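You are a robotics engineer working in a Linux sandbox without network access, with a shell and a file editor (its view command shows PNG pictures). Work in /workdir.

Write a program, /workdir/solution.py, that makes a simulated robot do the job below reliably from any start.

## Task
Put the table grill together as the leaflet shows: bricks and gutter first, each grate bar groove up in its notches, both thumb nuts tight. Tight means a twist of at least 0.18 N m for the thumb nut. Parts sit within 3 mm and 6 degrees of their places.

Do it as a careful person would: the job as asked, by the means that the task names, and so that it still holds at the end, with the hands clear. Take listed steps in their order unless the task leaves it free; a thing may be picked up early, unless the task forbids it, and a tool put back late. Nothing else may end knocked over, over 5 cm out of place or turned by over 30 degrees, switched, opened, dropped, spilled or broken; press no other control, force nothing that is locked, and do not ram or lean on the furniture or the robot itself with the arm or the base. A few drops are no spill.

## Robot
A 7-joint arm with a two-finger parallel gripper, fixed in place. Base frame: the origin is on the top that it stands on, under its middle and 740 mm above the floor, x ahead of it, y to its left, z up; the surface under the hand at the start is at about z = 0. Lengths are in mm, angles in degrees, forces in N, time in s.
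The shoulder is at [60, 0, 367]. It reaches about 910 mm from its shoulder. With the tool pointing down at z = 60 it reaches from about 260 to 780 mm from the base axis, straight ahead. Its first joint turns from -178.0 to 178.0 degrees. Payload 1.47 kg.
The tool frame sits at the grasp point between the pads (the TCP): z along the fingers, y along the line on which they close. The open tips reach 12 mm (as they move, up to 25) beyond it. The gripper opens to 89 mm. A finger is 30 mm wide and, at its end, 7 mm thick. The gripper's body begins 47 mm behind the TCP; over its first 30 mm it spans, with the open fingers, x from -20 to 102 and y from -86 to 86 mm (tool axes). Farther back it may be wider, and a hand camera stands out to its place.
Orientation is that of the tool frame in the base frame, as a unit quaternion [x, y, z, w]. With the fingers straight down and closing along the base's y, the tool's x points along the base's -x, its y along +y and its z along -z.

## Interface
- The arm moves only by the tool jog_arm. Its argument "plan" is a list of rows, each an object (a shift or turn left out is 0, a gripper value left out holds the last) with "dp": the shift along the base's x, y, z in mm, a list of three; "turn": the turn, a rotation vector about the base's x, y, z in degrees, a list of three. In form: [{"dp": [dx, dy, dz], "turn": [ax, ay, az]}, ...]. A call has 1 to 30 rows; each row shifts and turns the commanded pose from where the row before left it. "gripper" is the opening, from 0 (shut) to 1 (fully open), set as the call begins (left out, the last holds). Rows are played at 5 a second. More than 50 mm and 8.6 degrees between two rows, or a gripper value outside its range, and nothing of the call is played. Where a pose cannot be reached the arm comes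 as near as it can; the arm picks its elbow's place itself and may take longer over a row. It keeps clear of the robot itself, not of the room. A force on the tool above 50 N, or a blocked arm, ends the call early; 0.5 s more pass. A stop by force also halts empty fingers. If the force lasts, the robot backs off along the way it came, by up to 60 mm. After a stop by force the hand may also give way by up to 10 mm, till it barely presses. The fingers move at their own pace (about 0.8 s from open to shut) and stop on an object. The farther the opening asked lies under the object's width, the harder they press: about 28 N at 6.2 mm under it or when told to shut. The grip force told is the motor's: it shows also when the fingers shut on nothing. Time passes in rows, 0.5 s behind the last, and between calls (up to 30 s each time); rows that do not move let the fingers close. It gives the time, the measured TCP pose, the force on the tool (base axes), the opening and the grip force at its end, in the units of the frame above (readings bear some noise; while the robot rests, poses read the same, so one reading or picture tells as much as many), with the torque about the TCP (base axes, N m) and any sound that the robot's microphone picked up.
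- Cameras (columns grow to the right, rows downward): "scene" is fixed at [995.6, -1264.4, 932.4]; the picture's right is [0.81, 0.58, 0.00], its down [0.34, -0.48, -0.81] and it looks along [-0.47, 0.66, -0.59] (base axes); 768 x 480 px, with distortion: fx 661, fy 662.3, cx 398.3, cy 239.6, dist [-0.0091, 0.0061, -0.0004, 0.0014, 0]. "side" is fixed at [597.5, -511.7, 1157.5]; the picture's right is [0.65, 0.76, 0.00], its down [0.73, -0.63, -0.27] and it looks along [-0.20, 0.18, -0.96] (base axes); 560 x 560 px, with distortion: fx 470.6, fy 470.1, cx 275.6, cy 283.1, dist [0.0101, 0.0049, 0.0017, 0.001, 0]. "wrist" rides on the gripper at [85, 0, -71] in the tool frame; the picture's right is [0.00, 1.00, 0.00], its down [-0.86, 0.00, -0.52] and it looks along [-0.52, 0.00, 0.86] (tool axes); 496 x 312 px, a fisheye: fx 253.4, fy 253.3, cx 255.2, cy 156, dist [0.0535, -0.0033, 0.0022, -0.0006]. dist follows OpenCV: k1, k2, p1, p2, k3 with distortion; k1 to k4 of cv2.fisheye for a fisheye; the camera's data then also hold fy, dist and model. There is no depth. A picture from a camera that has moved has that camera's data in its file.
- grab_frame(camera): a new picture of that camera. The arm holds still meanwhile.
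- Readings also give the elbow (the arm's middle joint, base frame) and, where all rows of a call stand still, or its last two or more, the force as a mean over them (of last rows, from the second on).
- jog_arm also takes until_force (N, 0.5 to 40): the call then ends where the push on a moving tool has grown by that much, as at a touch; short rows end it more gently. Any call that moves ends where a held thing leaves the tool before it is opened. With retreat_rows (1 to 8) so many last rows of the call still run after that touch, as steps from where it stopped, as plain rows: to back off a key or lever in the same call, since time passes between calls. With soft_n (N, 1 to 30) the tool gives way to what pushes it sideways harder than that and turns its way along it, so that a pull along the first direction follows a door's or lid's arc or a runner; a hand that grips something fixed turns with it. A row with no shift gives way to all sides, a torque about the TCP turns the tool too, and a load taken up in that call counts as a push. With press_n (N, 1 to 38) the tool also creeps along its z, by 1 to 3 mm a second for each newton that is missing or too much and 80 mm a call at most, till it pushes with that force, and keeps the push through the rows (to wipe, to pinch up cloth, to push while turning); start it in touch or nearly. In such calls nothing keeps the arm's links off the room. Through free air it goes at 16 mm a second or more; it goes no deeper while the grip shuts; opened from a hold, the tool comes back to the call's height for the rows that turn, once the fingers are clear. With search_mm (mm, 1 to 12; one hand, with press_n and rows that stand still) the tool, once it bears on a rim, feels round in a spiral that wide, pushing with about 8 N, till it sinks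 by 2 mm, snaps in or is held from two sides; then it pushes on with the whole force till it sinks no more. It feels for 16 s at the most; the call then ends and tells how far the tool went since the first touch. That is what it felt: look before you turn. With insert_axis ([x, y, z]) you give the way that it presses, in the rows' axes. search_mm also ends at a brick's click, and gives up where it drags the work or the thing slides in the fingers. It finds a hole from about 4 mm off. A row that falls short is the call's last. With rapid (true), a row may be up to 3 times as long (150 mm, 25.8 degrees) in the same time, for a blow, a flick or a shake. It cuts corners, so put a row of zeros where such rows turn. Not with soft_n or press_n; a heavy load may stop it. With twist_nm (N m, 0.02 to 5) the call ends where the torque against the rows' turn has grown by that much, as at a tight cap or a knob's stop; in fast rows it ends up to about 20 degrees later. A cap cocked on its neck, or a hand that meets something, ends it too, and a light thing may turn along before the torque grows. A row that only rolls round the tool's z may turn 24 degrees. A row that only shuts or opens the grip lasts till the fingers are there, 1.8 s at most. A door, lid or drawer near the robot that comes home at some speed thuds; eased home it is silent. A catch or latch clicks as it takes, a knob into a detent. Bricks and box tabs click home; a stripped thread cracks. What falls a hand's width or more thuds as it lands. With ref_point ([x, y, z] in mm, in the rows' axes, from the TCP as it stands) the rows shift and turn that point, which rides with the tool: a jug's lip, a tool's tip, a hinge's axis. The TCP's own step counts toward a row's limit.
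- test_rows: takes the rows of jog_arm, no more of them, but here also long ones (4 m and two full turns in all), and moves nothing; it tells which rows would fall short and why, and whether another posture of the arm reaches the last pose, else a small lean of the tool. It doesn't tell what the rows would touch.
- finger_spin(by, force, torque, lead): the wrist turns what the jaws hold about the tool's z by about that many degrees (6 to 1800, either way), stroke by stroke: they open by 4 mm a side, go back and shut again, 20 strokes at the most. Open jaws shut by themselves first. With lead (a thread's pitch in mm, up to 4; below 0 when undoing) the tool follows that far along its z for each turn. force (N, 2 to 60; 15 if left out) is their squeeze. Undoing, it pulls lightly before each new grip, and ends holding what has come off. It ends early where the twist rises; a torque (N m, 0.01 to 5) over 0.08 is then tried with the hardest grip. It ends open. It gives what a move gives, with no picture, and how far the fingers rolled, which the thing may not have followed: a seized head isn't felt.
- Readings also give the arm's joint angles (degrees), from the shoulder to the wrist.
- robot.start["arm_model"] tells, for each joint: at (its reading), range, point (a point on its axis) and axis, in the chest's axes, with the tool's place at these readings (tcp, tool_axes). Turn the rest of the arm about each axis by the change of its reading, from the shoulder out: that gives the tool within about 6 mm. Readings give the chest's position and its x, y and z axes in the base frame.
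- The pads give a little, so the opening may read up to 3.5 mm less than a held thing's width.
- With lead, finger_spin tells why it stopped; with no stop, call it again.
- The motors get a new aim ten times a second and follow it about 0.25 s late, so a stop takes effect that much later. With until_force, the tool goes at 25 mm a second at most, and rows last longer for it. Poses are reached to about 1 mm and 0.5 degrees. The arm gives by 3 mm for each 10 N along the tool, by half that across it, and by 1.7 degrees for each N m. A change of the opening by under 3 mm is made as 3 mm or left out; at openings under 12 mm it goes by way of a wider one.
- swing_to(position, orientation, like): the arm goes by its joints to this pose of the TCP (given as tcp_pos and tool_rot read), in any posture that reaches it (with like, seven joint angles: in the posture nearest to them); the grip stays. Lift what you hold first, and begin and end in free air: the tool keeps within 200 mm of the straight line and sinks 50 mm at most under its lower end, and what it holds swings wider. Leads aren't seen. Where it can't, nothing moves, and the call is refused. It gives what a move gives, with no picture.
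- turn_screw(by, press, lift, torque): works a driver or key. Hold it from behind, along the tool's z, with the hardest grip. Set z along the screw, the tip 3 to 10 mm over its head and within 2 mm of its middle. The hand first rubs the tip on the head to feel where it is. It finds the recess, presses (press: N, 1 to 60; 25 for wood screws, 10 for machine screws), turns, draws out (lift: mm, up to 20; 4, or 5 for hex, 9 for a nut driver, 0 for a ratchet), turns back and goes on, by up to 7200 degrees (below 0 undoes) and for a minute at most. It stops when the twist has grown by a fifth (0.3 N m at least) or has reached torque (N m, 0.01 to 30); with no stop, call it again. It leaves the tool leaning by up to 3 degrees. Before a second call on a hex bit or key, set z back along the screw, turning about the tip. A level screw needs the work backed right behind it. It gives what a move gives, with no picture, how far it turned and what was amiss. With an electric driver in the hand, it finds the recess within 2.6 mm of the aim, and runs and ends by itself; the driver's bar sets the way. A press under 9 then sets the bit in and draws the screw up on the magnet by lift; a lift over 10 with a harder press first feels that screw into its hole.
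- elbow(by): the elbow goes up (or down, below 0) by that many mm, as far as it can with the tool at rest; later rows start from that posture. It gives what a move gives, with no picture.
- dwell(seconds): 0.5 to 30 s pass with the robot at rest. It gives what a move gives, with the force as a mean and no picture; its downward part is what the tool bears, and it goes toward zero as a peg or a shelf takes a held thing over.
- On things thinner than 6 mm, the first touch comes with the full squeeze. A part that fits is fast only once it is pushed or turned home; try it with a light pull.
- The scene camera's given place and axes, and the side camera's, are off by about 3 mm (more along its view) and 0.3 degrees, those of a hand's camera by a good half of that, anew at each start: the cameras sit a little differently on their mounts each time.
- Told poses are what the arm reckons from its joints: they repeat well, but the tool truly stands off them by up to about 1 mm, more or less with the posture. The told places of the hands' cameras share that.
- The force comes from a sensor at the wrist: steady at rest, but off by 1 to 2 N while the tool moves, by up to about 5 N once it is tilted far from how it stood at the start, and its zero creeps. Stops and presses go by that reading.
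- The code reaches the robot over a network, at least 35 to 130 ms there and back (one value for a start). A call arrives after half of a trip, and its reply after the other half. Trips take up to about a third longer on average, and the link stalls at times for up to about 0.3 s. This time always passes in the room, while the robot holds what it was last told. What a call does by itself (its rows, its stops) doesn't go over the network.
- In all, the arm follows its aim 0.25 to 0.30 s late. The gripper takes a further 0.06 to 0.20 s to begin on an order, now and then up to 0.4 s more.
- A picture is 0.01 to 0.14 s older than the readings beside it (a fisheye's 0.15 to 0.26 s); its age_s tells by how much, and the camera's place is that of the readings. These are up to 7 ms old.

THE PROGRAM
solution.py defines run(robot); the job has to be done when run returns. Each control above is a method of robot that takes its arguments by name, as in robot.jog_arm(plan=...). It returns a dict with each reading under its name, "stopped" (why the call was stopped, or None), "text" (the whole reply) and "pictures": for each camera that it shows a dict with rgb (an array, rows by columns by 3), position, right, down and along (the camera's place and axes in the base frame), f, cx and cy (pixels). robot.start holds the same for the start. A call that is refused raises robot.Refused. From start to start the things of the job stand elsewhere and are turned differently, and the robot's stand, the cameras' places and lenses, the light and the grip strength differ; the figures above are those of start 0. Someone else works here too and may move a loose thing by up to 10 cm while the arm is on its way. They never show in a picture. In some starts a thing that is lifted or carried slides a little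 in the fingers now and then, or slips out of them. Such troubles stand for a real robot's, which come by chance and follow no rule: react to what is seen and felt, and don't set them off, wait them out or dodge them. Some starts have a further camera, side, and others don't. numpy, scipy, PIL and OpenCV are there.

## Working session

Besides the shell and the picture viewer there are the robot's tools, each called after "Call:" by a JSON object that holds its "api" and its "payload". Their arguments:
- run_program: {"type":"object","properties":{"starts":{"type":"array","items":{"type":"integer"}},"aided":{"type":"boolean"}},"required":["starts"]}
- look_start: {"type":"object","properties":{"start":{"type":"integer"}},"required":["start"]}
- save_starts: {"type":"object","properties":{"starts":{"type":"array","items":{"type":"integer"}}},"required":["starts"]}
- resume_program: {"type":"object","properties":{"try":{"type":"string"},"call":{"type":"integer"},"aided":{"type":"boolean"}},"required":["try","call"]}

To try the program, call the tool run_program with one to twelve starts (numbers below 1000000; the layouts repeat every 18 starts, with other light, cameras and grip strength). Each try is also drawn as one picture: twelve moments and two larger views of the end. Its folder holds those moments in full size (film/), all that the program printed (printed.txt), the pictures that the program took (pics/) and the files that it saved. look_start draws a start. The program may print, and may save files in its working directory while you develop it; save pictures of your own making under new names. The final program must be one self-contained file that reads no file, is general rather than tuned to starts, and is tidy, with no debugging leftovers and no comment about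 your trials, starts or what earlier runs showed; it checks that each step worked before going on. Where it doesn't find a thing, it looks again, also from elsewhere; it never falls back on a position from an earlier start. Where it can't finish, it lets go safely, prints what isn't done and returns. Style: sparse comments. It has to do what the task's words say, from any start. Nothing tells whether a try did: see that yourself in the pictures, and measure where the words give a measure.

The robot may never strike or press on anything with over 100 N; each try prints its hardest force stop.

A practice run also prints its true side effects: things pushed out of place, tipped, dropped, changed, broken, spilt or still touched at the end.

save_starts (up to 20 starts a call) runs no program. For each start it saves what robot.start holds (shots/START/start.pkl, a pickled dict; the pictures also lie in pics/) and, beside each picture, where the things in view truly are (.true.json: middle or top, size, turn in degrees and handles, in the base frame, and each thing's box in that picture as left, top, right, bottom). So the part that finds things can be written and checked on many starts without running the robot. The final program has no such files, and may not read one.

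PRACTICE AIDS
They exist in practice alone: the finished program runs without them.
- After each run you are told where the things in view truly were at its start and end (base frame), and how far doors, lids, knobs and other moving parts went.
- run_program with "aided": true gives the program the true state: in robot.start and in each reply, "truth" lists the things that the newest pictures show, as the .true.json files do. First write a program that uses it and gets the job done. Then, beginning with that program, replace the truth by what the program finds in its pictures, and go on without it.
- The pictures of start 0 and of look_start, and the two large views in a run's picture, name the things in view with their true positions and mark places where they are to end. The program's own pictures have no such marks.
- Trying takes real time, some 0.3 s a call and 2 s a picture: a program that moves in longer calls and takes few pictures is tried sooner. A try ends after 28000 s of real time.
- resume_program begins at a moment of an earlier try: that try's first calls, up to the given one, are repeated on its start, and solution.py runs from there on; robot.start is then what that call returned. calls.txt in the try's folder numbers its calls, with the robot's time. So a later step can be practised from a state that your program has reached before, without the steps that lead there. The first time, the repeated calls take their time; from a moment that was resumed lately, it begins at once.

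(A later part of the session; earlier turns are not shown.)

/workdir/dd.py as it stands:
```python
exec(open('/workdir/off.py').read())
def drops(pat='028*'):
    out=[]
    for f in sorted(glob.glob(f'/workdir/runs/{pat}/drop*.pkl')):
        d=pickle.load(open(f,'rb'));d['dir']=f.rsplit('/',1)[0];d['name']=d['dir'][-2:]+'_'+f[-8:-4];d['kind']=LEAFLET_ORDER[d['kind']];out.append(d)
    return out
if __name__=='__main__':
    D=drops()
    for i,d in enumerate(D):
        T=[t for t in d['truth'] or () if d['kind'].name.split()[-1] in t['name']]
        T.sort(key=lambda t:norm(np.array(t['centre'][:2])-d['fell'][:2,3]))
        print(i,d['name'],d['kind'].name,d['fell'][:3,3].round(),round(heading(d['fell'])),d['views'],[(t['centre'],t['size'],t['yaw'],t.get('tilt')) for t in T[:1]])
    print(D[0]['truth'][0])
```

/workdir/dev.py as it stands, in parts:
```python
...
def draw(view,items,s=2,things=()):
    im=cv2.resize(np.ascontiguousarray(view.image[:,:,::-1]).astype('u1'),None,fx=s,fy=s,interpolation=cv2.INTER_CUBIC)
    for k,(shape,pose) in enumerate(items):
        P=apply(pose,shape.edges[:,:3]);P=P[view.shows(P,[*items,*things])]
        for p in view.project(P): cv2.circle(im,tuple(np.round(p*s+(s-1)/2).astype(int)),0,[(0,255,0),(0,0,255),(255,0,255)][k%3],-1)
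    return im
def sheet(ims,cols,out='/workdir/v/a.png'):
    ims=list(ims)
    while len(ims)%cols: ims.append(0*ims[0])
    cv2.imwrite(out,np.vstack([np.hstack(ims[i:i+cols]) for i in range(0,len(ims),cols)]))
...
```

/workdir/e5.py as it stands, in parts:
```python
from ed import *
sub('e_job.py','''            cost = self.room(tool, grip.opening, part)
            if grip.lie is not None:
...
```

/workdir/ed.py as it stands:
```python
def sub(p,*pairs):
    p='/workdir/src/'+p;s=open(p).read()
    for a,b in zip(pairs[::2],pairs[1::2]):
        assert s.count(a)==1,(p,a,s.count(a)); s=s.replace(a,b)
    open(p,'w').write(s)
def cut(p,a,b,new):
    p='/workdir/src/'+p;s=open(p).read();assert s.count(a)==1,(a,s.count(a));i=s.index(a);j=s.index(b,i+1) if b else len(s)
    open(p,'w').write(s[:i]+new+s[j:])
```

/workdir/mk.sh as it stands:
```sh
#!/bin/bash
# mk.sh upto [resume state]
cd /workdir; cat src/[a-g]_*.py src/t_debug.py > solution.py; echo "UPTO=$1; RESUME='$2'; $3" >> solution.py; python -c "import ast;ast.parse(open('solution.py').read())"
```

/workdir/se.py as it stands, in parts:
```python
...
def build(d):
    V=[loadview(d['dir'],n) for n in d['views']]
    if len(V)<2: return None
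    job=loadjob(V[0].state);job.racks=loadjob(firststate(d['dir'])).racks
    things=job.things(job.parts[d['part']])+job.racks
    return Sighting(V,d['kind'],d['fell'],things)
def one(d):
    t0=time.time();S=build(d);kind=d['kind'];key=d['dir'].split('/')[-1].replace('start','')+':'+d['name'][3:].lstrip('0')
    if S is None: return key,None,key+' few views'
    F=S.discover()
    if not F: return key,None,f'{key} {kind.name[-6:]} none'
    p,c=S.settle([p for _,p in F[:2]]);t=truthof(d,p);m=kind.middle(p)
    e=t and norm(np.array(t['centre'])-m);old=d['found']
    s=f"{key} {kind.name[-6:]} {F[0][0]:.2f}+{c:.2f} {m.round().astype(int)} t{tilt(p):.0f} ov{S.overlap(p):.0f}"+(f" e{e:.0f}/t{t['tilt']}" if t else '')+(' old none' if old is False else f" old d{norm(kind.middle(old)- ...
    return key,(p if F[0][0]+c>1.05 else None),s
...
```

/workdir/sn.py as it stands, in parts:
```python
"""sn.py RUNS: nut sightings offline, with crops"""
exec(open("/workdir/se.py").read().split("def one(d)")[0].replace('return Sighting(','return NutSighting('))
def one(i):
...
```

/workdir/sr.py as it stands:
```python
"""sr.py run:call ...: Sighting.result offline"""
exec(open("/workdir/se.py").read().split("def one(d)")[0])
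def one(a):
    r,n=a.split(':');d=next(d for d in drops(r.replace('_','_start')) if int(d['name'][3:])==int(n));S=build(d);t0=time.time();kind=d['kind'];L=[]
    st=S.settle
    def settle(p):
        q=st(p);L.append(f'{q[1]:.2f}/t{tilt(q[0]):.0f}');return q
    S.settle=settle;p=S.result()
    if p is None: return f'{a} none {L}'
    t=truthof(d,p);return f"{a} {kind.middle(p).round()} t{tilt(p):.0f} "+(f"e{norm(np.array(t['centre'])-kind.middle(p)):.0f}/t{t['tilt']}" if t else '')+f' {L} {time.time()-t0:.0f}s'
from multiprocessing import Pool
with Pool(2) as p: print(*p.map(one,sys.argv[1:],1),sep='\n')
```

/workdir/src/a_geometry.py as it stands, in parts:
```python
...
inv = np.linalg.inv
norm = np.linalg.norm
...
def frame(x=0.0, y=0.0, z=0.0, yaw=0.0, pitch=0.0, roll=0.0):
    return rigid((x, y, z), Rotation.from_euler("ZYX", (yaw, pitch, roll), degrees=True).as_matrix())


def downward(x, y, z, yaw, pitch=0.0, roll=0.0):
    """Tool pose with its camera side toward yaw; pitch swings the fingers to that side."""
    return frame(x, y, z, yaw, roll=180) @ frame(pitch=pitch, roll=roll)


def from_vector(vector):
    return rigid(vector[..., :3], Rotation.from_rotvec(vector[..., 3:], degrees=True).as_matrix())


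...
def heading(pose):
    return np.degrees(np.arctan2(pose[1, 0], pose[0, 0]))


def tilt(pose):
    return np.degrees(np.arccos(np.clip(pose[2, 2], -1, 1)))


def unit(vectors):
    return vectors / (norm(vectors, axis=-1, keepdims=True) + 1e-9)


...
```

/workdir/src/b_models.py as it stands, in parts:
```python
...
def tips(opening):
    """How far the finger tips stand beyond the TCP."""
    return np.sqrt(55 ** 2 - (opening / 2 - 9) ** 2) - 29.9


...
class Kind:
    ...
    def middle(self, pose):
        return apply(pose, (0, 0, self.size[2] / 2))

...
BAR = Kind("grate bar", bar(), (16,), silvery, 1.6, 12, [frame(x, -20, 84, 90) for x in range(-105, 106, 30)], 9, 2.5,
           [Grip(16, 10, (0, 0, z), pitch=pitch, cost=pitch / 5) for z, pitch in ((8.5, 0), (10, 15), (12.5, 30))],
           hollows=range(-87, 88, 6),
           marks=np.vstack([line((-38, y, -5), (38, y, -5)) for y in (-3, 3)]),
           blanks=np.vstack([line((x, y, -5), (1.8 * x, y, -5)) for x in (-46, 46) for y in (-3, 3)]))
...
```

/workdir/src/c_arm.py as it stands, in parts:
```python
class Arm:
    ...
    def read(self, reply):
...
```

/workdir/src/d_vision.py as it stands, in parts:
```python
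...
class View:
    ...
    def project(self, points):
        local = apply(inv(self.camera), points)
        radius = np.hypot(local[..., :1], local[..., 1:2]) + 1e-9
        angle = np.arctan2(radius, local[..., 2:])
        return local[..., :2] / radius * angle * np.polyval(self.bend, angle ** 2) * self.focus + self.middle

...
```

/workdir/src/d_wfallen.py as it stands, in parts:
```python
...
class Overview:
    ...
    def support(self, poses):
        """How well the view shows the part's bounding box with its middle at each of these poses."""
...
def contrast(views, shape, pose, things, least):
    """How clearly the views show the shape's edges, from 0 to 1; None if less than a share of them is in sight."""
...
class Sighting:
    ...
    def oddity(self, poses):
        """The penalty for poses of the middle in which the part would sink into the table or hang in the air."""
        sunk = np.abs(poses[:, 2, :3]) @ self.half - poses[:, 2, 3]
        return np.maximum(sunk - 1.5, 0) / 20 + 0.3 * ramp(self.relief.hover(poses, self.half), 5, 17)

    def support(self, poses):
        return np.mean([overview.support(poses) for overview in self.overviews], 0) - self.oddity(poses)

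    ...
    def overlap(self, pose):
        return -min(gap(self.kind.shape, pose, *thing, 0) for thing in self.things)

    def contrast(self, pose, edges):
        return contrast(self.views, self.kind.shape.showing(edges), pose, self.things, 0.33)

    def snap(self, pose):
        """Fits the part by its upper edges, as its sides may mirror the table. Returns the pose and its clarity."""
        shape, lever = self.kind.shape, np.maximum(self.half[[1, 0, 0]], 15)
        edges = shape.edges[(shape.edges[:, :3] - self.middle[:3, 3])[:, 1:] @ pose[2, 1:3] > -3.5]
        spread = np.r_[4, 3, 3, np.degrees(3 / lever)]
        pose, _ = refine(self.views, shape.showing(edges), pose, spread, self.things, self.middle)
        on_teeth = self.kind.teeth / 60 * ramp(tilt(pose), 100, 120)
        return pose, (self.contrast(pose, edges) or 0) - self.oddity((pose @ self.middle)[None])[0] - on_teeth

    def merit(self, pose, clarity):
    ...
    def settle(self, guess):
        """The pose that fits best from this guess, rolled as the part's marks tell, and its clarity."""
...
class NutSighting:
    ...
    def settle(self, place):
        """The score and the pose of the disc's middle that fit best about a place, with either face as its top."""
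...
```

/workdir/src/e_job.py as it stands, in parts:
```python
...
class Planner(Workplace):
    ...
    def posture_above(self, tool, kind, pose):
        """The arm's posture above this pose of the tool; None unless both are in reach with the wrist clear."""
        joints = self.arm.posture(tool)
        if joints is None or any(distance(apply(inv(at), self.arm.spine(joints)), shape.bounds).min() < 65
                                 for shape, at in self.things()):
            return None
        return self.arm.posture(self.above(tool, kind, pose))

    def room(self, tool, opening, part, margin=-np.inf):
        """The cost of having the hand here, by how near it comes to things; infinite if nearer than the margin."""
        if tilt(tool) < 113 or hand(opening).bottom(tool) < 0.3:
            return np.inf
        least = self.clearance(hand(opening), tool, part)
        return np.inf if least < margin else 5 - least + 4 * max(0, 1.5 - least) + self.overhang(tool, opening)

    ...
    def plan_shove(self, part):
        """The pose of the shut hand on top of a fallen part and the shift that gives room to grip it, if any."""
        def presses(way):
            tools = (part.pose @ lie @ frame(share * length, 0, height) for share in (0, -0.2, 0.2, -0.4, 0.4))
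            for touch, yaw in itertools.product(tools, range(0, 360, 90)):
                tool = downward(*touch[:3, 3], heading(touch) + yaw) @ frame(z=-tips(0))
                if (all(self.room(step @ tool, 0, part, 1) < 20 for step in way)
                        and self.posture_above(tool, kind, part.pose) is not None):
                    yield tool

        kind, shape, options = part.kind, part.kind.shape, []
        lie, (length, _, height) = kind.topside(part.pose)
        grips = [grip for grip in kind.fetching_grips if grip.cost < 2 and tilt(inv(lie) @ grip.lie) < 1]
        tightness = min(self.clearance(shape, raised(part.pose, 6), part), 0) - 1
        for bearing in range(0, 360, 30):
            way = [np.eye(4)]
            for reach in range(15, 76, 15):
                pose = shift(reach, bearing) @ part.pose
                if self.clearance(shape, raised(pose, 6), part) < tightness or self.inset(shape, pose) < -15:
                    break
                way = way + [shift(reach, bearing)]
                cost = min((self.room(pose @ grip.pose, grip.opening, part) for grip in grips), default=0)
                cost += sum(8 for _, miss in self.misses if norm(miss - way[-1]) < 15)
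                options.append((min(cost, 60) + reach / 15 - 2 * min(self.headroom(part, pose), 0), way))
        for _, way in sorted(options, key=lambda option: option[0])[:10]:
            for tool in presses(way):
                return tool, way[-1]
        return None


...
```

View /workdir/v/a.png

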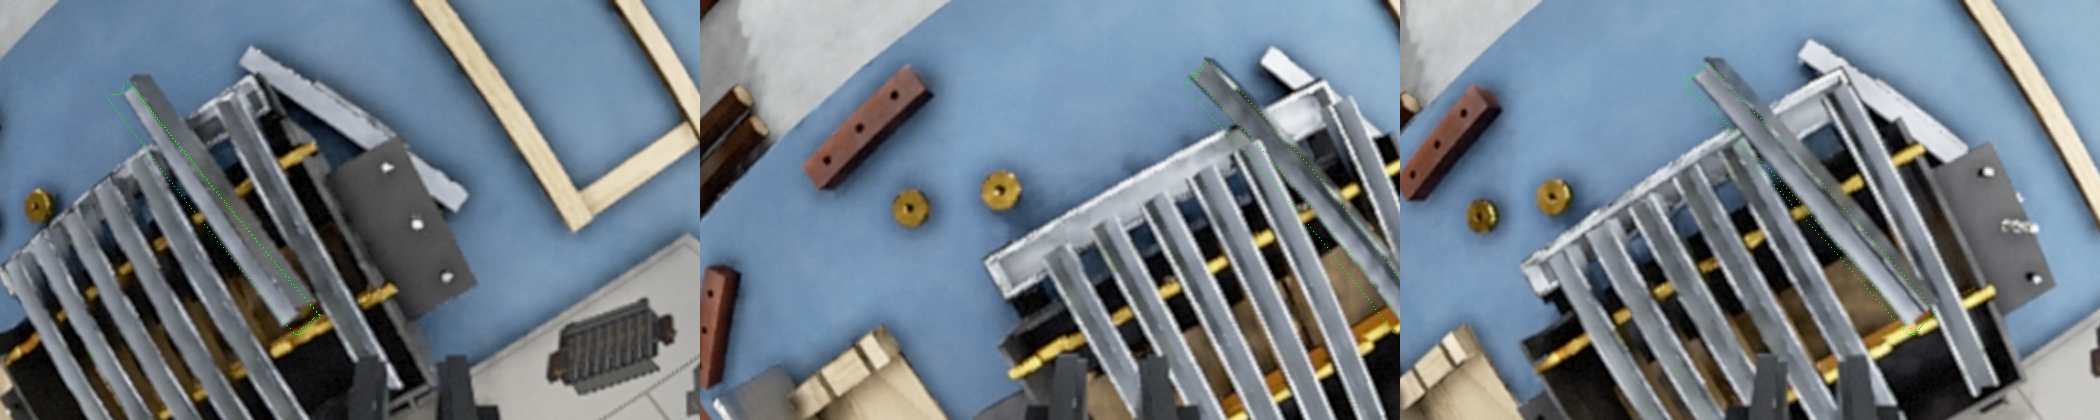

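```bash
cd /workdir && cat > t.py <<'EOF'
exec(open("/workdir/se.py").read().split("def one(d)")[0])
r,n='039_57',677;d=next(d for d in drops(r.replace('_','_start')) if int(d['name'][3:])==int(n));S=build(d)
def tri(pix):
    from scipy.optimize import least_squares
    return least_squares(lambda p:np.concatenate([v.project(p)-q for v,q in zip(S.views,pix) if q is not None]),[300,-430,90.]).x
f=lambda x,y,i:np.array([(x-700*i+100)/2,y/2])
a=tri([f(138,82,0),f(1205,68,1),f(1705,68,2)]);b=tri([f(298,315,0),None,f(1920,315,2)]);print(a,b,norm(a-b))
x=unit(a-b);rng=np.random.default_rng(0)
P0=frame(*(a+b)/2,np.degrees(np.arctan2(x[1],x[0])),-np.degrees(np.arcsin(x[2])))
P=P0@from_vector(rng.normal(size=(30000,6))*(4,3,3,0,2,2))@from_vector(rng.uniform(0,90,(30000,1))*(0,0,0,1,0,0))
s=np.mean([o.support(P) for o in S.overviews],0);i=s.argmax();p=P[i]
print(s[i],[o.support(P[i:i+1])[0].round(2) for o in S.overviews],S.oddity(P[i:i+1]),p[:3,3].round(),p[:3,0].round(2),S.overlap(p@inv(S.middle)))
q,c=S.settle(p@inv(S.middle));print(c,BAR.middle(q).round(),q[:3,0].round(2),tilt(q),S.overlap(q))
L=[np.clip(np.dstack([np.hypot(o.layers[...,0],o.layers[...,1]),np.maximum(o.layers[...,2],0),np.maximum(-o.layers[...,2],0)])*255,0,255).astype(np.uint8)[100:300,100:300].repeat(3,0).repeat(3,1)[::-1] for o in S.overviews]
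sheet([draw(v,[(BAR.shape,q)],2)[:600,100:700] for v in S.views]+L,3)
EOF
rm -f v/a.png; python t.py
```

```text
[ 386.9  -420.06   70.28] [ 205.79 -441.77  117.92] 188.52772608709205
0.46920124 [np.float32(0.47), np.float32(0.42), np.float32(0.51)] [0.] [ 297. -430.   93.] [ 0.96  0.1  -0.25] 5.536296804333659
0.7054200809601917 [ 298. -431.   93.] [ 0.95  0.13 -0.28] 127.69320877312387 6.714297800014776
```

View /workdir/v/a.png

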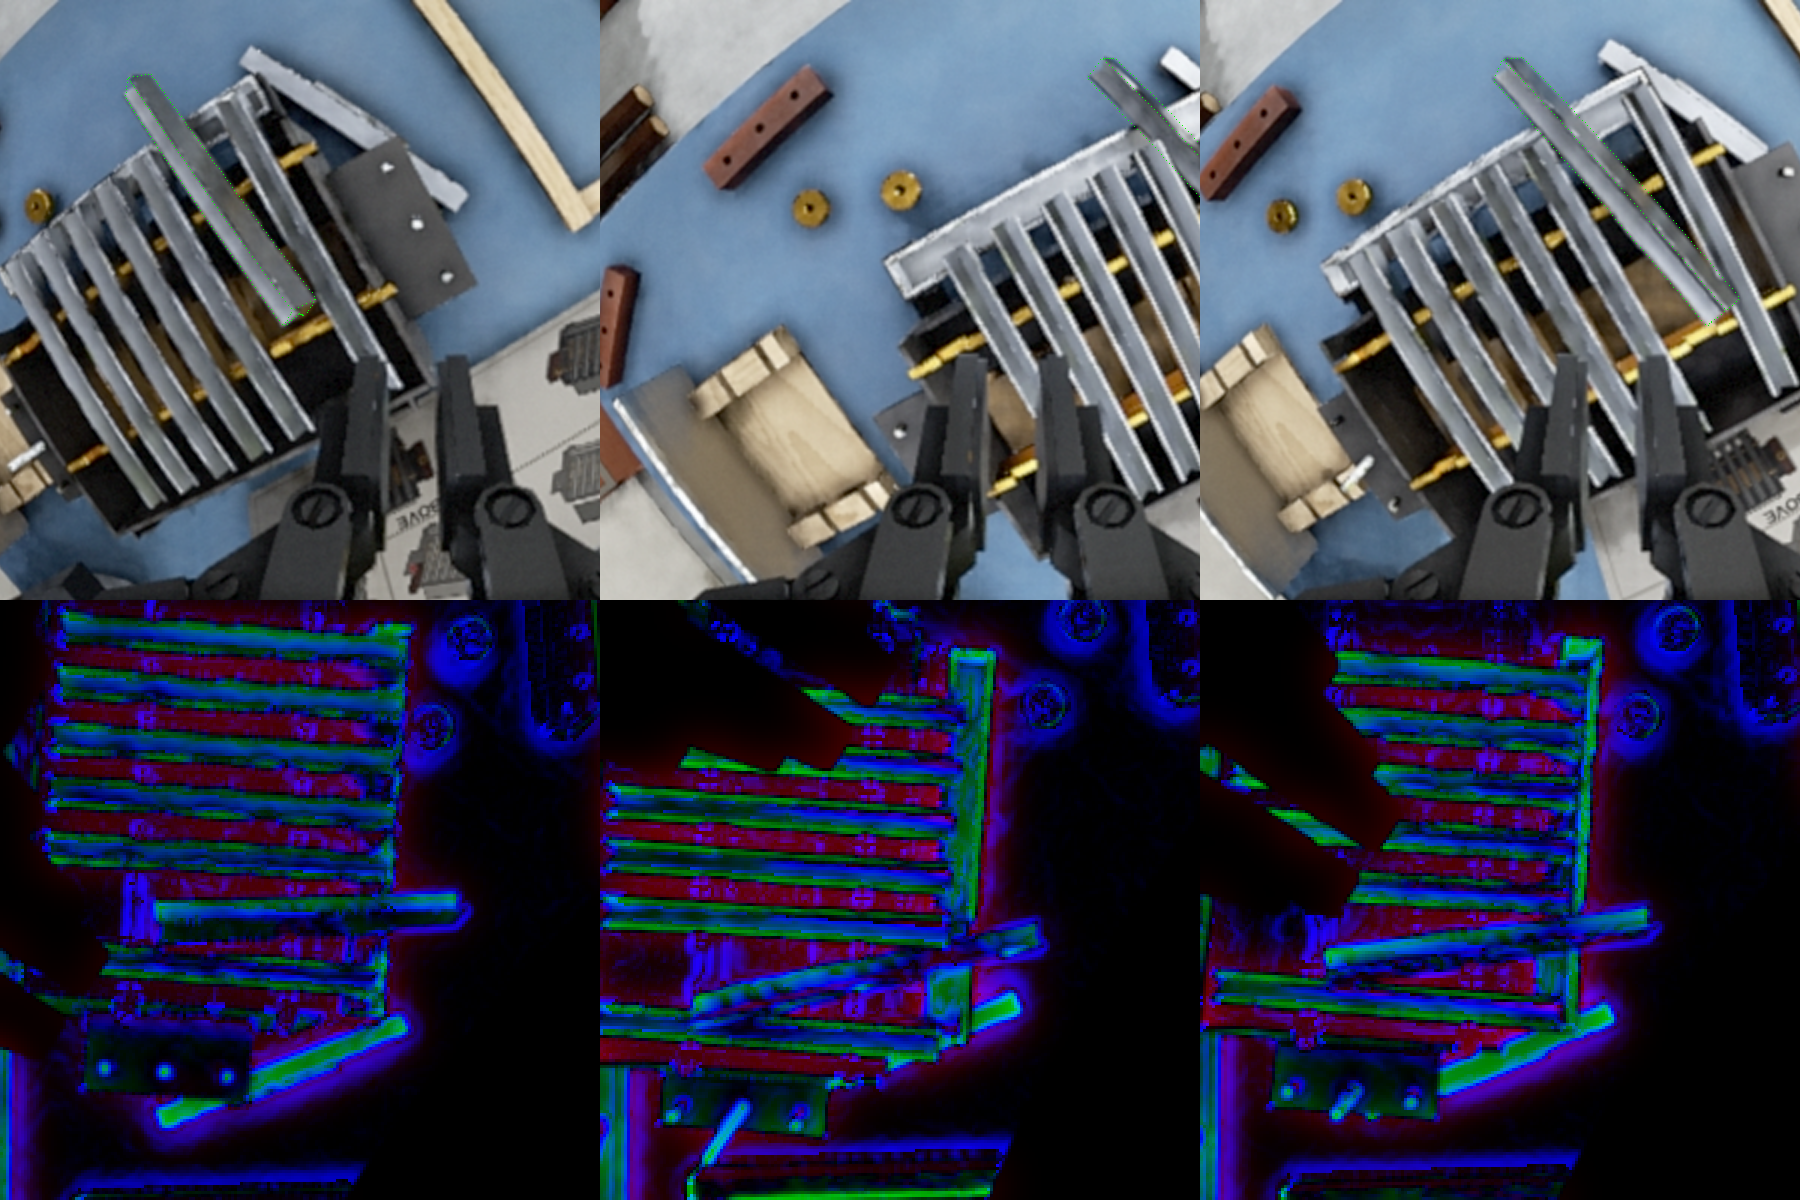

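```bash
cd /workdir && python - <<'EOF'
from ed import *
sub('d_wfallen.py','''        return pose, (self.contrast(pose, edges) or 0) - self.oddity((pose @ self.middle)[None])[0] - on_teeth
''','''        double = any(other is shape and norm((at - pose)[:2, 3]) < 20 and abs(at[:3, 0] @ pose[:3, 0]) > 0.99
                     for other, at in self.things)
        doubt = self.oddity((pose @ self.middle)[None])[0] + on_teeth + 0.2 * double
        return pose, (self.contrast(pose, edges) or 0) - doubt
''')
cut('e_job.py','''        def presses(way):''','''        kind, shape, options = part.kind''','''        def presses():
            shares = (0, -0.2, 0.2, -0.4, 0.4, -0.46, 0.46)
            for pitch, share, yaw in itertools.product((0, 25), shares, range(0, 360, 90)):
                touch = part.pose @ lie @ frame(share * length, 0, height)
                tool = downward(*touch[:3, 3], heading(touch) + yaw, pitch) @ frame(13 * (pitch > 0), 0, -tips(0))
                if self.room(tool, 0, part, 1) < 20 and self.posture_above(tool, kind, part.pose) is not None:
                    yield tool

''')
sub('e_job.py','''        for _, way in sorted(options, key=lambda option: option[0])[:10]:
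            for tool in presses(way):
                return tool, way[-1]
''','''        ways = [way for _, way in sorted(options, key=lambda option: option[0])[:10]]
        for way, tool in itertools.product(ways, presses()):
            if all(self.room(step @ tool, 0, part, 1) < 20 for step in way):
                return tool, way[-1]
''')
EOF
sed -i 's/^    s=f.{a} {kind.name\[-5:\]}/    job.draw_out=lambda part,grip,tool,ch:out.append(f"TUG lean {180-tilt(tool):.0f} by {(B[:3,:3]@ch[:3,3]).round()}")\n&/' fp.py
python fp.py 039_57:379 041_0:535; python sr.py 039_59:242; ls runs/039_start57 | grep -v "view\|drop\|state"; tail -c 600 runs/039_start57/printed.txt
```

```text
039_57:379 e bar [-155.  -80.    8.] t90 head -3 SHOVE at [-119. -160.   40.] by [  5. -75.   0.] 3s
041_0:535 b nut [ 123. -128.    8.] t0 head -6 TUG lean 30 by [ 27. -12.   0.] 1s
039_59:242 [ 300. -417.   94.] t11 e4/t0 ['0.64/t3', '0.74/t11', '0.64/t15'] 8s
calls.txt
film
film.png
fits.pkl
log.txt
pics
printed.txt
solution.py
[0, 0, 0, 0, 0, 0, 0]
```

```bash
cd /workdir && ./mk.sh 3 '' 'DROPS={RAIL:1}'
```

```text
(no output)
```

Call:
{"api": "run_program", "payload": {"starts": [6,7,8,9,10,11,12,13], "aided": true}}

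```text
start 6: the program ran to its end; ended at 419 s after 228 calls; force stops 0; side effects: none; picture: runs/042_start6/film.png
truly, at the start (base frame, mm): grill firebox middle [262.0, -315.0, 58.0], turned 88.0 degrees; firebrick middle [463.0, -481.0, 11.0], turned -175.0 degrees; firebrick middle [472.0, -376.0, 11.0], turned 164.0 degrees; firebrick middle [438.0, -289.0, 11.0], turned 179.0 degrees; fat gutter middle [266.0, 88.0, 11.0], turned -174.0 degrees; notched rail middle [294.0, -68.0, 20.0], turned 180.0 degrees; notched rail middle [295.0, -23.0, 20.0], turned 180.0 degrees; wind shield middle [295.0, 23.0, 50.0], turned 180.0 degrees; grate bar middle [453.0, -628.0, 18.0], turned -179.0 degrees; grate bar middle [417.0, -628.0, 18.0], turned -179.0 degrees; grate bar middle [381.0, -629.0, 18.0], turned -179.0 degrees; grate bar middle [345.0, -629.0, 18.0], turned -179.0 degrees; grate bar middle [309.0, -630.0, 18.0], turned -179.0 degrees; grate bar middle [273.0, -630.0, 18.0], turned -179.0 degrees; grate bar middle [238.0, -631.0, 18.0], turned -179.0 degrees; grate bar middle [202.0, -631.0, 18.0], turned -179.0 degrees
truly, at the end (base frame, mm): grill firebox middle [262.0, -315.0, 58.0], turned 88.0 degrees; firebrick middle [241.0, -315.0, 40.0], turned -92.0 degrees; firebrick middle [240.0, -393.0, 40.0], turned -92.0 degrees; firebrick middle [244.0, -236.0, 40.0], turned 89.0 degrees; fat gutter middle [357.0, -317.0, 57.0], turned 89.0 degrees; notched rail middle [307.0, -317.0, 79.0], turned 88.0 degrees; notched rail middle [217.0, -315.0, 79.0], turned 88.0 degrees; wind shield middle [295.0, 22.0, 50.0], turned 180.0 degrees; grate bar middle [453.0, -628.0, 18.0], turned -179.0 degrees; grate bar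 middle [417.0, -628.0, 18.0], turned -179.0 degrees; grate bar middle [381.0, -629.0, 18.0], turned -179.0 degrees; grate bar middle [345.0, -629.0, 18.0], turned -179.0 degrees; grate bar middle [309.0, -630.0, 18.0], turned -179.0 degrees; grate bar middle [273.0, -630.0, 18.0], turned -179.0 degrees; grate bar middle [238.0, -631.0, 18.0], turned -179.0 degrees; grate bar middle [202.0, -631.0, 18.0], turned -179.0 degrees
[0, 0, 0, 8, 1, 2, 2]

start 7: the program ran to its end; ended at 3662 s after 1534 calls; force stops 0; side effects: tg rail1 on the floor; picture: runs/042_start7/film.png
truly, at the start (base frame, mm): grill firebox middle [289.0, -312.0, 58.0], turned 91.0 degrees; firebrick middle [473.0, -453.0, 11.0], turned -178.0 degrees; firebrick middle [475.0, -374.0, 11.0], turned -179.0 degrees; firebrick middle [490.0, -293.0, 11.0], turned 169.0 degrees; fat gutter middle [346.0, 82.0, 11.0], turned -180.0 degrees; notched rail middle [302.0, -90.0, 20.0], turned -176.0 degrees; notched rail middle [299.0, -45.0, 20.0], turned -176.0 degrees; wind shield middle [296.0, 0.0, 50.0], turned -176.0 degrees; grate bar middle [484.0, -639.0, 18.0], turned 180.0 degrees; grate bar middle [448.0, -639.0, 18.0], turned 180.0 degrees; grate bar middle [412.0, -639.0, 18.0], turned 180.0 degrees; grate bar middle [376.0, -639.0, 18.0], turned 180.0 degrees; grate bar middle [340.0, -638.0, 18.0], turned 180.0 degrees; grate bar middle [304.0, -638.0, 18.0], turned 180.0 degrees; grate bar middle [268.0, -638.0, 18.0], turned 180.0 degrees; grate bar middle [232.0, -637.0, 18.0], turned 180.0 degrees
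truly, at the end (base frame, mm): grill firebox middle [289.0, -312.0, 58.0], turned 91.0 degrees; firebrick middle [269.0, -313.0, 40.0], turned 91.0 degrees; firebrick middle [270.0, -392.0, 40.0], turned -89.0 degrees; firebrick middle [268.0, -234.0, 40.0], turned 91.0 degrees; fat gutter middle [385.0, -312.0, 57.0], turned -89.0 degrees; notched rail middle [741.0, -354.0, -737.0], turned 15.0 degrees; notched rail middle [333.0, -311.0, 79.0], turned 91.0 degrees; wind shield middle [296.0, 0.0, 50.0], turned -176.0 degrees; grate bar middle [484.0, -639.0, 18.0], turned 180.0 degrees; grate bar middle [448.0, -639.0, 18.0], turned 180.0 degrees; grate bar middle [412.0, -639.0, 18.0], turned 180.0 degrees; grate bar middle [376.0, -639.0, 18.0], turned 180.0 degrees; grate bar middle [340.0, -638.0, 18.0], turned 180.0 degrees; grate bar middle [304.0, -638.0, 18.0], turned 180.0 degrees; grate bar middle [268.0, -638.0, 18.0], turned 180.0 degrees; grate bar middle [232.0, -637.0, 18.0], turned 180.0 degrees
ind.name} could not be set right")
<run_path>.Trouble: a fallen notched rail could not be set right

[0, 0, 1, 8, 1, 2, 2]

start 8: the program ran to its end; ended at 1845 s after 732 calls; force stops 0; side effects: tg rail1 on the floor; picture: runs/042_start8/film.png
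truly, at the start (base frame, mm): grill firebox middle [257.0, -318.0, 58.0], turned 87.0 degrees; firebrick middle [444.0, -474.0, 11.0], turned 164.0 degrees; firebrick middle [439.0, -379.0, 11.0], turned 172.0 degrees; firebrick middle [436.0, -287.0, 11.0], turned -174.0 degrees; fat gutter middle [336.0, 101.0, 11.0], turned 180.0 degrees; notched rail middle [311.0, -68.0, 20.0], turned -178.0 degrees; notched rail middle [310.0, -23.0, 20.0], turned -178.0 degrees; wind shield middle [309.0, 23.0, 50.0], turned -178.0 degrees; grate bar middle [444.0, -635.0, 18.0], turned 177.0 degrees; grate bar middle [408.0, -633.0, 18.0], turned 177.0 degrees; grate bar middle [372.0, -631.0, 18.0], turned 177.0 degrees; grate bar middle [336.0, -629.0, 18.0], turned 177.0 degrees; grate bar middle [300.0, -627.0, 18.0], turned 177.0 degrees; grate bar middle [264.0, -626.0, 18.0], turned 177.0 degrees; grate bar middle [228.0, -624.0, 18.0], turned 177.0 degrees; grate bar middle [192.0, -622.0, 18.0], turned 177.0 degrees
truly, at the end (base frame, mm): grill firebox middle [257.0, -318.0, 58.0], turned 87.0 degrees; firebrick middle [237.0, -317.0, 40.0], turned 87.0 degrees; firebrick middle [232.0, -395.0, 40.0], turned -93.0 degrees; firebrick middle [241.0, -238.0, 40.0], turned 87.0 degrees; fat gutter middle [352.0, -323.0, 57.0], turned -93.0 degrees; notched rail middle [1019.0, -241.0, -737.0], turned 25.0 degrees; notched rail middle [301.0, -320.0, 79.0], turned 87.0 degrees; wind shield middle [309.0, 22.0, 50.0], turned -178.0 degrees; grate bar middle [444.0, -635.0, 18.0], turned 177.0 degrees; grate bar middle [408.0, -633.0, 18.0], turned 177.0 degrees; grate bar middle [372.0, -631.0, 18.0], turned 177.0 degrees; grate bar middle [336.0, -629.0,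 18.0], turned 177.0 degrees; grate bar middle [300.0, -627.0, 18.0], turned 177.0 degrees; grate bar middle [264.0, -626.0, 18.0], turned 177.0 degrees; grate bar middle [228.0, -624.0, 18.0], turned 177.0 degrees; grate bar middle [192.0, -622.0, 18.0], turned 177.0 degrees
nstall
    raise Trouble(f"no {kind.name} was found")
<run_path>.Trouble: no notched rail was found

[0, 0, 1, 8, 1, 2, 2]

start 9: the program ran to its end; ended at 1435 s after 538 calls; force stops 0; side effects: none; picture: runs/042_start9/film.png
truly, at the start (base frame, mm): grill firebox middle [267.0, -287.0, 58.0], turned 89.0 degrees; firebrick middle [469.0, -464.0, 11.0], turned -176.0 degrees; firebrick middle [440.0, -389.0, 11.0], turned 178.0 degrees; firebrick middle [477.0, -295.0, 11.0], turned 164.0 degrees; fat gutter middle [297.0, 107.0, 11.0], turned 178.0 degrees; notched rail middle [310.0, -57.0, 20.0], turned -177.0 degrees; notched rail middle [308.0, -12.0, 20.0], turned -177.0 degrees; wind shield middle [306.0, 33.0, 50.0], turned -177.0 degrees; grate bar middle [434.0, -624.0, 18.0], turned 176.0 degrees; grate bar middle [399.0, -622.0, 18.0], turned 176.0 degrees; grate bar middle [363.0, -620.0, 18.0], turned 176.0 degrees; grate bar middle [327.0, -617.0, 18.0], turned 176.0 degrees; grate bar middle [291.0, -615.0, 18.0], turned 176.0 degrees; grate bar middle [255.0, -613.0, 18.0], turned 176.0 degrees; grate bar middle [219.0, -611.0, 18.0], turned 176.0 degrees; grate bar middle [183.0, -608.0, 18.0], turned 176.0 degrees
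truly, at the end (base frame, mm): grill firebox middle [266.0, -287.0, 58.0], turned 90.0 degrees; firebrick middle [246.0, -287.0, 40.0], turned -90.0 degrees; firebrick middle [245.0, -365.0, 40.0], turned -90.0 degrees; firebrick middle [247.0, -208.0, 40.0], turned 90.0 degrees; fat gutter middle [362.0, -288.0, 57.0], turned 90.0 degrees; notched rail middle [305.0, -225.0, 94.0], turned -65.0 degrees; notched rail middle [309.0, -12.0, 21.0], turned -177.0 degrees; wind shield middle [307.0, 34.0, 50.0], turned -176.0 degrees; grate bar middle [434.0, -624.0, 18.0], turned 176.0 degrees; grate bar middle [399.0, -622.0, 18.0], turned 176.0 degrees; grate bar middle [363.0, -620.0, 18.0], turned 176.0 degrees; grate bar middle [327.0, -617.0, 18.0], turned 176.0 degrees; grate bar middle [291.0, -615.0, 18.0], turned 176.0 degrees; grate bar middle [255.0, -613.0, 18.0], turned 176.0 degrees; grate bar middle [219.0, -611.0, 18.0], turned 176.0 degrees; grate bar middle [183.0, -608.0, 18.0], turned 176.0 degrees
ind.name} could not be set right")
<run_path>.Trouble: a fallen notched rail could not be set right

[0, 0, 2, 8, 1, 2, 2]

start 10: the program ran to its end; ended at 2784 s after 1129 calls; force stops 0; side effects: none; picture: runs/042_start10/film.png
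truly, at the start (base frame, mm): grill firebox middle [330.0, -292.0, 58.0], turned 89.0 degrees; firebrick middle [514.0, -478.0, 11.0], turned -158.0 degrees; firebrick middle [511.0, -387.0, 11.0], turned 172.0 degrees; firebrick middle [524.0, -301.0, 11.0], turned -169.0 degrees; fat gutter middle [349.0, 110.0, 11.0], turned 177.0 degrees; notched rail middle [303.0, -59.0, 20.0], turned 175.0 degrees; notched rail middle [307.0, -14.0, 20.0], turned 175.0 degrees; wind shield middle [311.0, 31.0, 50.0], turned 175.0 degrees; grate bar middle [446.0, -637.0, 18.0], turned 174.0 degrees; grate bar middle [410.0, -633.0, 18.0], turned 174.0 degrees; grate bar middle [374.0, -630.0, 18.0], turned 174.0 degrees; grate bar middle [339.0, -626.0, 18.0], turned 174.0 degrees; grate bar middle [303.0, -622.0, 18.0], turned 174.0 degrees; grate bar middle [267.0, -619.0, 18.0], turned 174.0 degrees; grate bar middle [231.0, -615.0, 18.0], turned 174.0 degrees; grate bar middle [195.0, -612.0, 18.0], turned 174.0 degrees
truly, at the end (base frame, mm): grill firebox middle [331.0, -293.0, 58.0], turned 89.0 degrees; firebrick middle [311.0, -293.0, 40.0], turned -91.0 degrees; firebrick middle [309.0, -371.0, 40.0], turned -91.0 degrees; firebrick middle [313.0, -214.0, 40.0], turned 89.0 degrees; fat gutter middle [428.0, -295.0, 57.0], turned -91.0 degrees; notched rail middle [376.0, -295.0, 79.0], turned 88.0 degrees; notched rail middle [386.0, -46.0, 29.0], turned 160.0 degrees; wind shield middle [311.0, 32.0, 50.0], turned 175.0 degrees; grate bar middle [446.0, -637.0, 18.0], turned 174.0 degrees; grate bar middle [410.0, -633.0, 18.0], turned 174.0 degrees; grate bar middle [374.0, -630.0, 18.0], turned 174.0 degrees; grate bar middle [339.0, -626.0, 18.0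], turned 174.0 degrees; grate bar middle [303.0, -622.0, 18.0], turned 174.0 degrees; grate bar middle [267.0, -619.0, 18.0], turned 174.0 degrees; grate bar middle [231.0, -615.0, 18.0], turned 174.0 degrees; grate bar middle [195.0, -612.0, 18.0], turned 174.0 degrees
ind.name} could not be set right")
<run_path>.Trouble: a fallen notched rail could not be set right

[0, 0, 1, 8, 1, 2, 2]

start 11: the program ran to its end; ended at 1080 s after 440 calls; force stops 0; side effects: none; picture: runs/042_start11/film.png
truly, at the start (base frame, mm): grill firebox middle [248.0, -364.0, 58.0], turned 87.0 degrees; firebrick middle [455.0, -505.0, 11.0], turned -178.0 degrees; firebrick middle [432.0, -425.0, 11.0], turned -171.0 degrees; firebrick middle [470.0, -341.0, 11.0], turned 175.0 degrees; fat gutter middle [346.0, 50.0, 11.0], turned 175.0 degrees; notched rail middle [271.0, -118.0, 20.0], turned -174.0 degrees; notched rail middle [267.0, -74.0, 20.0], turned -174.0 degrees; wind shield middle [262.0, -28.0, 50.0], turned -174.0 degrees; grate bar middle [407.0, -667.0, 18.0], turned -180.0 degrees; grate bar middle [371.0, -667.0, 18.0], turned -180.0 degrees; grate bar middle [335.0, -668.0, 18.0], turned -180.0 degrees; grate bar middle [299.0, -668.0, 18.0], turned -180.0 degrees; grate bar middle [263.0, -668.0, 18.0], turned -180.0 degrees; grate bar middle [227.0, -668.0, 18.0], turned -180.0 degrees; grate bar middle [191.0, -669.0, 18.0], turned -180.0 degrees; grate bar middle [155.0, -669.0, 18.0], turned -180.0 degrees
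truly, at the end (base frame, mm): grill firebox middle [248.0, -364.0, 58.0], turned 87.0 degrees; firebrick middle [227.0, -363.0, 40.0], turned 87.0 degrees; firebrick middle [223.0, -442.0, 40.0], turned -93.0 degrees; firebrick middle [232.0, -283.0, 40.0], turned 87.0 degrees; fat gutter middle [344.0, -370.0, 57.0], turned -93.0 degrees; notched rail middle [293.0, -366.0, 79.0], turned 87.0 degrees; notched rail middle [271.0, -73.0, 21.0], turned -174.0 degrees; wind shield middle [252.0, -28.0, 50.0], turned -174.0 degrees; grate bar middle [407.0, -667.0, 18.0], turned -180.0 degrees; grate bar middle [371.0, -667.0, 18.0], turned -180.0 degrees; grate bar middle [335.0, -668.0, 18.0], turned -180.0 degrees; grate bar middle [299.0, -668.0, 18.0], turned -180.0 degrees; grate bar middle [263.0, -668.0, 18.0], turned -180.0 degrees; grate bar middle [227.0, -668.0, 18.0], turned -180.0 degrees; grate bar middle [191.0, -669.0, 18.0], turned -180.0 degrees; grate bar middle [155.0, -669.0, 18.0], turned -180.0 degrees
e it cannot be taken up")
<run_path>.Trouble: a notched rail has fallen where it cannot be taken up

[0, 0, 1, 8, 1, 2, 2]

start 12: the program ran to its end; ended at 2056 s after 667 calls; force stops 0; side effects: none; picture: runs/042_start12/film.png
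truly, at the start (base frame, mm): grill firebox middle [267.0, -361.0, 58.0], turned 101.0 degrees; firebrick middle [468.0, -519.0, 11.0], turned 177.0 degrees; firebrick middle [474.0, -428.0, 11.0], turned -179.0 degrees; firebrick middle [469.0, -335.0, 11.0], turned -172.0 degrees; fat gutter middle [243.0, 25.0, 11.0], turned 179.0 degrees; notched rail middle [309.0, -122.0, 20.0], turned 174.0 degrees; notched rail middle [314.0, -77.0, 20.0], turned 174.0 degrees; wind shield middle [319.0, -32.0, 50.0], turned 174.0 degrees; grate bar middle [399.0, -674.0, 18.0], turned -175.0 degrees; grate bar middle [364.0, -677.0, 18.0], turned -175.0 degrees; grate bar middle [328.0, -680.0, 18.0], turned -175.0 degrees; grate bar middle [292.0, -683.0, 18.0], turned -175.0 degrees; grate bar middle [256.0, -686.0, 18.0], turned -175.0 degrees; grate bar middle [220.0, -689.0, 18.0], turned -175.0 degrees; grate bar middle [184.0, -692.0, 18.0], turned -175.0 degrees; grate bar middle [148.0, -695.0, 18.0], turned -175.0 degrees
truly, at the end (base frame, mm): grill firebox middle [265.0, -361.0, 58.0], turned 101.0 degrees; firebrick middle [245.0, -366.0, 40.0], turned 101.0 degrees; firebrick middle [260.0, -442.0, 40.0], turned -79.0 degrees; firebrick middle [229.0, -288.0, 40.0], turned 101.0 degrees; fat gutter middle [359.0, -343.0, 57.0], turned 101.0 degrees; notched rail middle [305.0, -191.0, 50.0], turned 105.0 degrees; notched rail middle [315.0, -68.0, 21.0], turned 171.0 degrees; wind shield middle [322.0, -23.0, 50.0], turned 171.0 degrees; grate bar middle [399.0, -674.0, 18.0], turned -175.0 degrees; grate bar middle [364.0, -677.0, 18.0], turned -175.0 degrees; grate bar middle [328.0, -680.0, 18.0], turned -175.0 degrees; grate bar middle [292.0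, -683.0, 18.0], turned -175.0 degrees; grate bar middle [256.0, -686.0, 18.0], turned -175.0 degrees; grate bar middle [220.0, -689.0, 18.0], turned -175.0 degrees; grate bar middle [184.0, -692.0, 18.0], turned -175.0 degrees; grate bar middle [148.0, -695.0, 18.0], turned -175.0 degrees
ind.name} could not be set right")
<run_path>.Trouble: a fallen notched rail could not be set right

[0, 0, 2, 8, 1, 2, 2]

start 13: the program ran to its end; ended at 865 s after 344 calls; force stops 0; side effects: none; picture: runs/042_start13/film.png
truly, at the start (base frame, mm): grill firebox middle [274.0, -320.0, 58.0], turned 89.0 degrees; firebrick middle [462.0, -479.0, 11.0], turned -173.0 degrees; firebrick middle [486.0, -388.0, 11.0], turned 174.0 degrees; firebrick middle [470.0, -287.0, 11.0], turned -169.0 degrees; fat gutter middle [274.0, 118.0, 11.0], turned 178.0 degrees; notched rail middle [320.0, -79.0, 20.0], turned 171.0 degrees; notched rail middle [327.0, -34.0, 20.0], turned 171.0 degrees; wind shield middle [334.0, 11.0, 50.0], turned 171.0 degrees; grate bar middle [496.0, -637.0, 18.0], turned -179.0 degrees; grate bar middle [460.0, -638.0, 18.0], turned -179.0 degrees; grate bar middle [424.0, -639.0, 18.0], turned -179.0 degrees; grate bar middle [388.0, -640.0, 18.0], turned -179.0 degrees; grate bar middle [352.0, -641.0, 18.0], turned -179.0 degrees; grate bar middle [316.0, -642.0, 18.0], turned -179.0 degrees; grate bar middle [280.0, -643.0, 18.0], turned -179.0 degrees; grate bar middle [244.0, -644.0, 18.0], turned -179.0 degrees
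truly, at the end (base frame, mm): grill firebox middle [274.0, -320.0, 58.0], turned 89.0 degrees; firebrick middle [254.0, -320.0, 40.0], turned -91.0 degrees; firebrick middle [252.0, -398.0, 40.0], turned -91.0 degrees; firebrick middle [255.0, -241.0, 40.0], turned 89.0 degrees; fat gutter middle [369.0, -323.0, 57.0], turned -91.0 degrees; notched rail middle [435.0, -267.0, 53.0], turned 147.0 degrees; notched rail middle [319.0, -322.0, 79.0], turned 89.0 degrees; wind shield middle [334.0, 11.0, 50.0], turned 171.0 degrees; grate bar middle [496.0, -637.0, 18.0], turned -179.0 degrees; grate bar middle [460.0, -638.0, 18.0], turned -179.0 degrees; grate bar middle [424.0, -639.0, 18.0], turned -179.0 degrees; grate bar middle [388.0, -640.0, 18.0], turned -179.0 degrees; grate bar middle [352.0, -641.0, 18.0], turned -179.0 degrees; grate bar middle [316.0, -642.0, 18.0], turned -179.0 degrees; grate bar middle [280.0, -643.0, 18.0], turned -179.0 degrees; grate bar middle [244.0, -644.0, 18.0], turned -179.0 degrees
nstall
    raise Trouble(f"no {kind.name} was found")
<run_path>.Trouble: no notched rail was found

[0, 0, 1, 8, 1, 2, 2]
```

```bash
cd /workdir; python dr.py 042 | cut -c1-420
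```

```text
042_start10
  ok  <slip> 62:firebrick S(301,-372,43,t9) T S(513,-405,11,t0)
  ok  <F0.04> 183:rail S(311,-50,29,t92) t S D S T S(278,-336,104,t88) <slip> S
  XX  <F0.48> 330:rail s*3 S(386,-45,28,t86) s s S(377,-321,64,t9)? S(376,-264,78,t0)? D S(374,-324,79,t0)? S(374,-324,78,t0)? D S(374,-324,78,t0)? D S(377,-263,79,t1)? S(377,-264,79,t0)? D S(375,-323,77,t1)? S(375,-323,78,t2)? D S(374,-322,70,t173)? D S(375,-324,79,t1)? L! S(376,-264,79,t0)? S(377,-264,78,t1)? D S(374,-322,68,t9)? S(376,-264,78,t1)? D S(378,-234,79,t0)? S(376,-324,79,t1)? D S(377,-264,78,t0)? S(378,
042_start11
  ok  93:gutter S(346,49,11,t0) LEANT LEANT LEANT t S(346,49,11,t0) LEANT D S(345,49,11,t0) LEANT t S(346,49,11,t0) LEANT t S(346,49,11,t0) D S T S(426,-484,11,t0)
  ok  <F0.09> 262:rail S(311,-137,40,t1)
  XX  296:rail S(267,-74,21,t0) S S D S D S S S D S S S END n_path>.Trouble: a notched rail has fallen where it cannot be taken up
042_start12
  XX  <F0.26> 162:rail S(309,-200,3,t90) S t S <slip> S <slip> S S t S <slip> S t S t s S s S s S s s S S D s S S(277,-126,40,t101)? D S(284,-68,21,t0)? S(296,-167,44,t142)? D S s S(298,-177,49,t132)? S D S D s S S D S D S D END <run_path>.Trouble: a fallen notched rail could not be set right
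042_start13
  ok  <F0.70> 137:rail S(412,-253,63,t75)? s S(411,-252,63,t75)? s s S(358,-40,21,t4)? s*3 S(389,-237,73,t81)? s*5
042_start6
  ok  <F0.06> 145:rail S(309,-79,41,t1)
  ok  <F0.00> 192:rail S(303,-24,20,t0)
042_start7
  ok  <F0.61> 140:rail s*6 S(296,-290,36,t172)? s s S(330,-43,21,t2)? s*3
  XX  317:rail s*5 S(333,-340,75,t19)? S(334,-290,69,t179)? D S(334,-253,78,t1)? s S(333,-281,70,t8)? S(334,-283,79,t1)? D S(335,-342,78,t1)? S(335,-342,78,t1)? D S(334,-282,78,t0)? S(335,-342,78,t0)? D S(334,-283,78,t1)? S(334,-282,78,t1)? D S(335,-342,79,t0)? S(335,-342,78,t0)? D S(334,-283,78,t2)? S(334,-272,69,t178)? D s*4 S(335,-343,78,t0)? S(335,-283,78,t0)? D S(334,-252,79,t0)? s S(325,-336,67,t139)? S(334,-25
042_start8
  ok  <F0.58> 129:rail s s S(280,-24,21,t1)? S(340,-22,20,t1)? 173:rail S(280,-24,21,t1)? S(280,-23,20,t2)? 197:rail S(280,-24,21,t1)? 211:rail S(280,-24,20,t0)? S(280,-24,21,t1)? <slip> S(301,-381,78,t13)? S D S D S
  XX  495:rail s s REF REF s*5 S(309,-352,59,t129)? s S(286,-365,65,t32)? s 623:rail s*6 S(284,-324,51,t29)? s END <run_path>.Trouble: no notched rail was found
042_start9
  XX  <F0.21> 152:rail S(314,-122,3,t90) S D S t S t S D S D S D S <slip> S D S D S D S <slip> S S <slip> S S <slip> S D S <slip> END <run_path>.Trouble: a fallen notched rail could not be set right
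failed, ok [6, 9]
```

```bash
cd /workdir && grep -n "^FELL 93" -B16 runs/042_start11/log.txt | cut -c1-220; python lean.py 042
```

```text
204-  refine box share 0.77 change [ 0.37 -0.06  0.   -0.   -0.   -0.03] at [ 227.76 -362.26    0.05] 86.84
205-    #85 t=144.5 jog_arm 4 {} p=[231.9, -283.8, 92.9] w=54.0/27.8 F=[0.0, -0.4, -1.4] M=[0.06, 0.0, 0.0] 
206-    #86 t=146.1 jog_arm 5 {'until_force': 2} p=[231.9, -283.8, 79.9] w=54.0/28.0 F=[-0.1, -0.3, -1.8] M=[0.05, -0.02, 0.0] 
207-    #87 t=150.7 jog_arm 19 {'until_force': 1.5} p=[231.9, -283.6, 66.4] w=54.0/28.2 F=[-0.1, -0.1, -1.2] M=[0.02, -0.01, 0.0] stopped in row 19: the force on the tool changed by as much as was ask
208-  TRY uvz [ 0.27  0.08 -0.48] rot [-0.07  0.08  0.13] F [-0.11  0.09 -1.2 ] M [-0.01 -0.02  0.  ]
209-  LOWER True 1
210-    #88 t=152.1 jog_arm 3 {'gripper': 0.6869369369369369} p=[232.0, -283.6, 66.4] w=61.5/0.0 F=[0.0, -0.3, 0.1] M=[0.04, -0.01, 0.01] 
211-    #89 t=153.3 jog_arm 3 {} p=[231.7, -283.2, 91.7] w=61.5/0.0 F=[0.0, -0.6, -0.1] M=[0.09, 0.0, -0.01] 
212-    #90 t=154.7 jog_arm 4 {} p=[232.0, -283.5, 192.0] w=61.5/0.0 F=[-0.2, -0.5, 0.3] M=[0.07, -0.04, 0.0] 
213-    #91 t=155.6 swing_to 0 {} p=[232.1, -283.6, 192.1] w=61.5/0.0 F=[-0.1, -0.3, -0.1] M=[0.05, -0.03, 0.0] J=[-56 -13  -2 155  -1  38  35] 
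214-    #92 t=156.6 jog_arm 2 {} p=[232.0, -283.5, 191.9] w=61.5/0.1 F=[-0.3, -0.4, 0.1] M=[0.06, -0.05, 0.0] 
215-  LOOK 93 aim error [ 0.04  0.38 -0.41 -0.09 -0.07  0.13]
216-  refine firebrick share 0.99 change [-0.28  0.29 -0.13 -0.   -0.08  0.17] at [ 232.31 -283.08   29.46] -92.96
217-  SEATED True
218-DONE firebrick call 93 real 160
219-  plan fat gutter None
220:FELL 93 fat gutter from [345.  50.  -0.]
042_start11 #106 ('forearm', '54') j [-43.  39.  38. 121.  -2.  71. 174.] tilt 48 rel P4 [252. 294. 319.] P5 [252. 294. 319.] W [323. 295. 285.] fore [129. 237. 517.] face 190 crank 136
042_start11 #121 ('forearm', '54') j [-41.  35.  38. 121.   4.  65. 172.] tilt 41 rel P4 [256. 304. 344.] P5 [256. 304. 344.] W [332. 297. 321.] fore [125. 252. 538.] face 181 crank 120
042_start11 #137 ('forearm', '15') j [-44.  38.  40. 122.  -2.  71. 175.] tilt 48 rel P4 [247. 302. 321.] P5 [247. 302. 321.] W [319. 304. 287.] fore [126. 239. 518.] face 181 crank 130
042_start11 #152 ('forearm', '44') j [-44.  39.  39. 121.  -3.  72. 174.] tilt 48 rel P4 [252. 297. 319.] P5 [252. 297. 319.] W [324. 299. 285.] fore [130. 236. 516.] face 186 crank 135
042_start12 #123 ('forearm', '20') j [-42.  37.  33. 136.  -4.  46. 169.] tilt 37 rel P4 [157. 310. 272.] P5 [157. 310. 272.] W [233. 303. 251.] fore [ 91. 248. 494.] face 175 crank 130
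```

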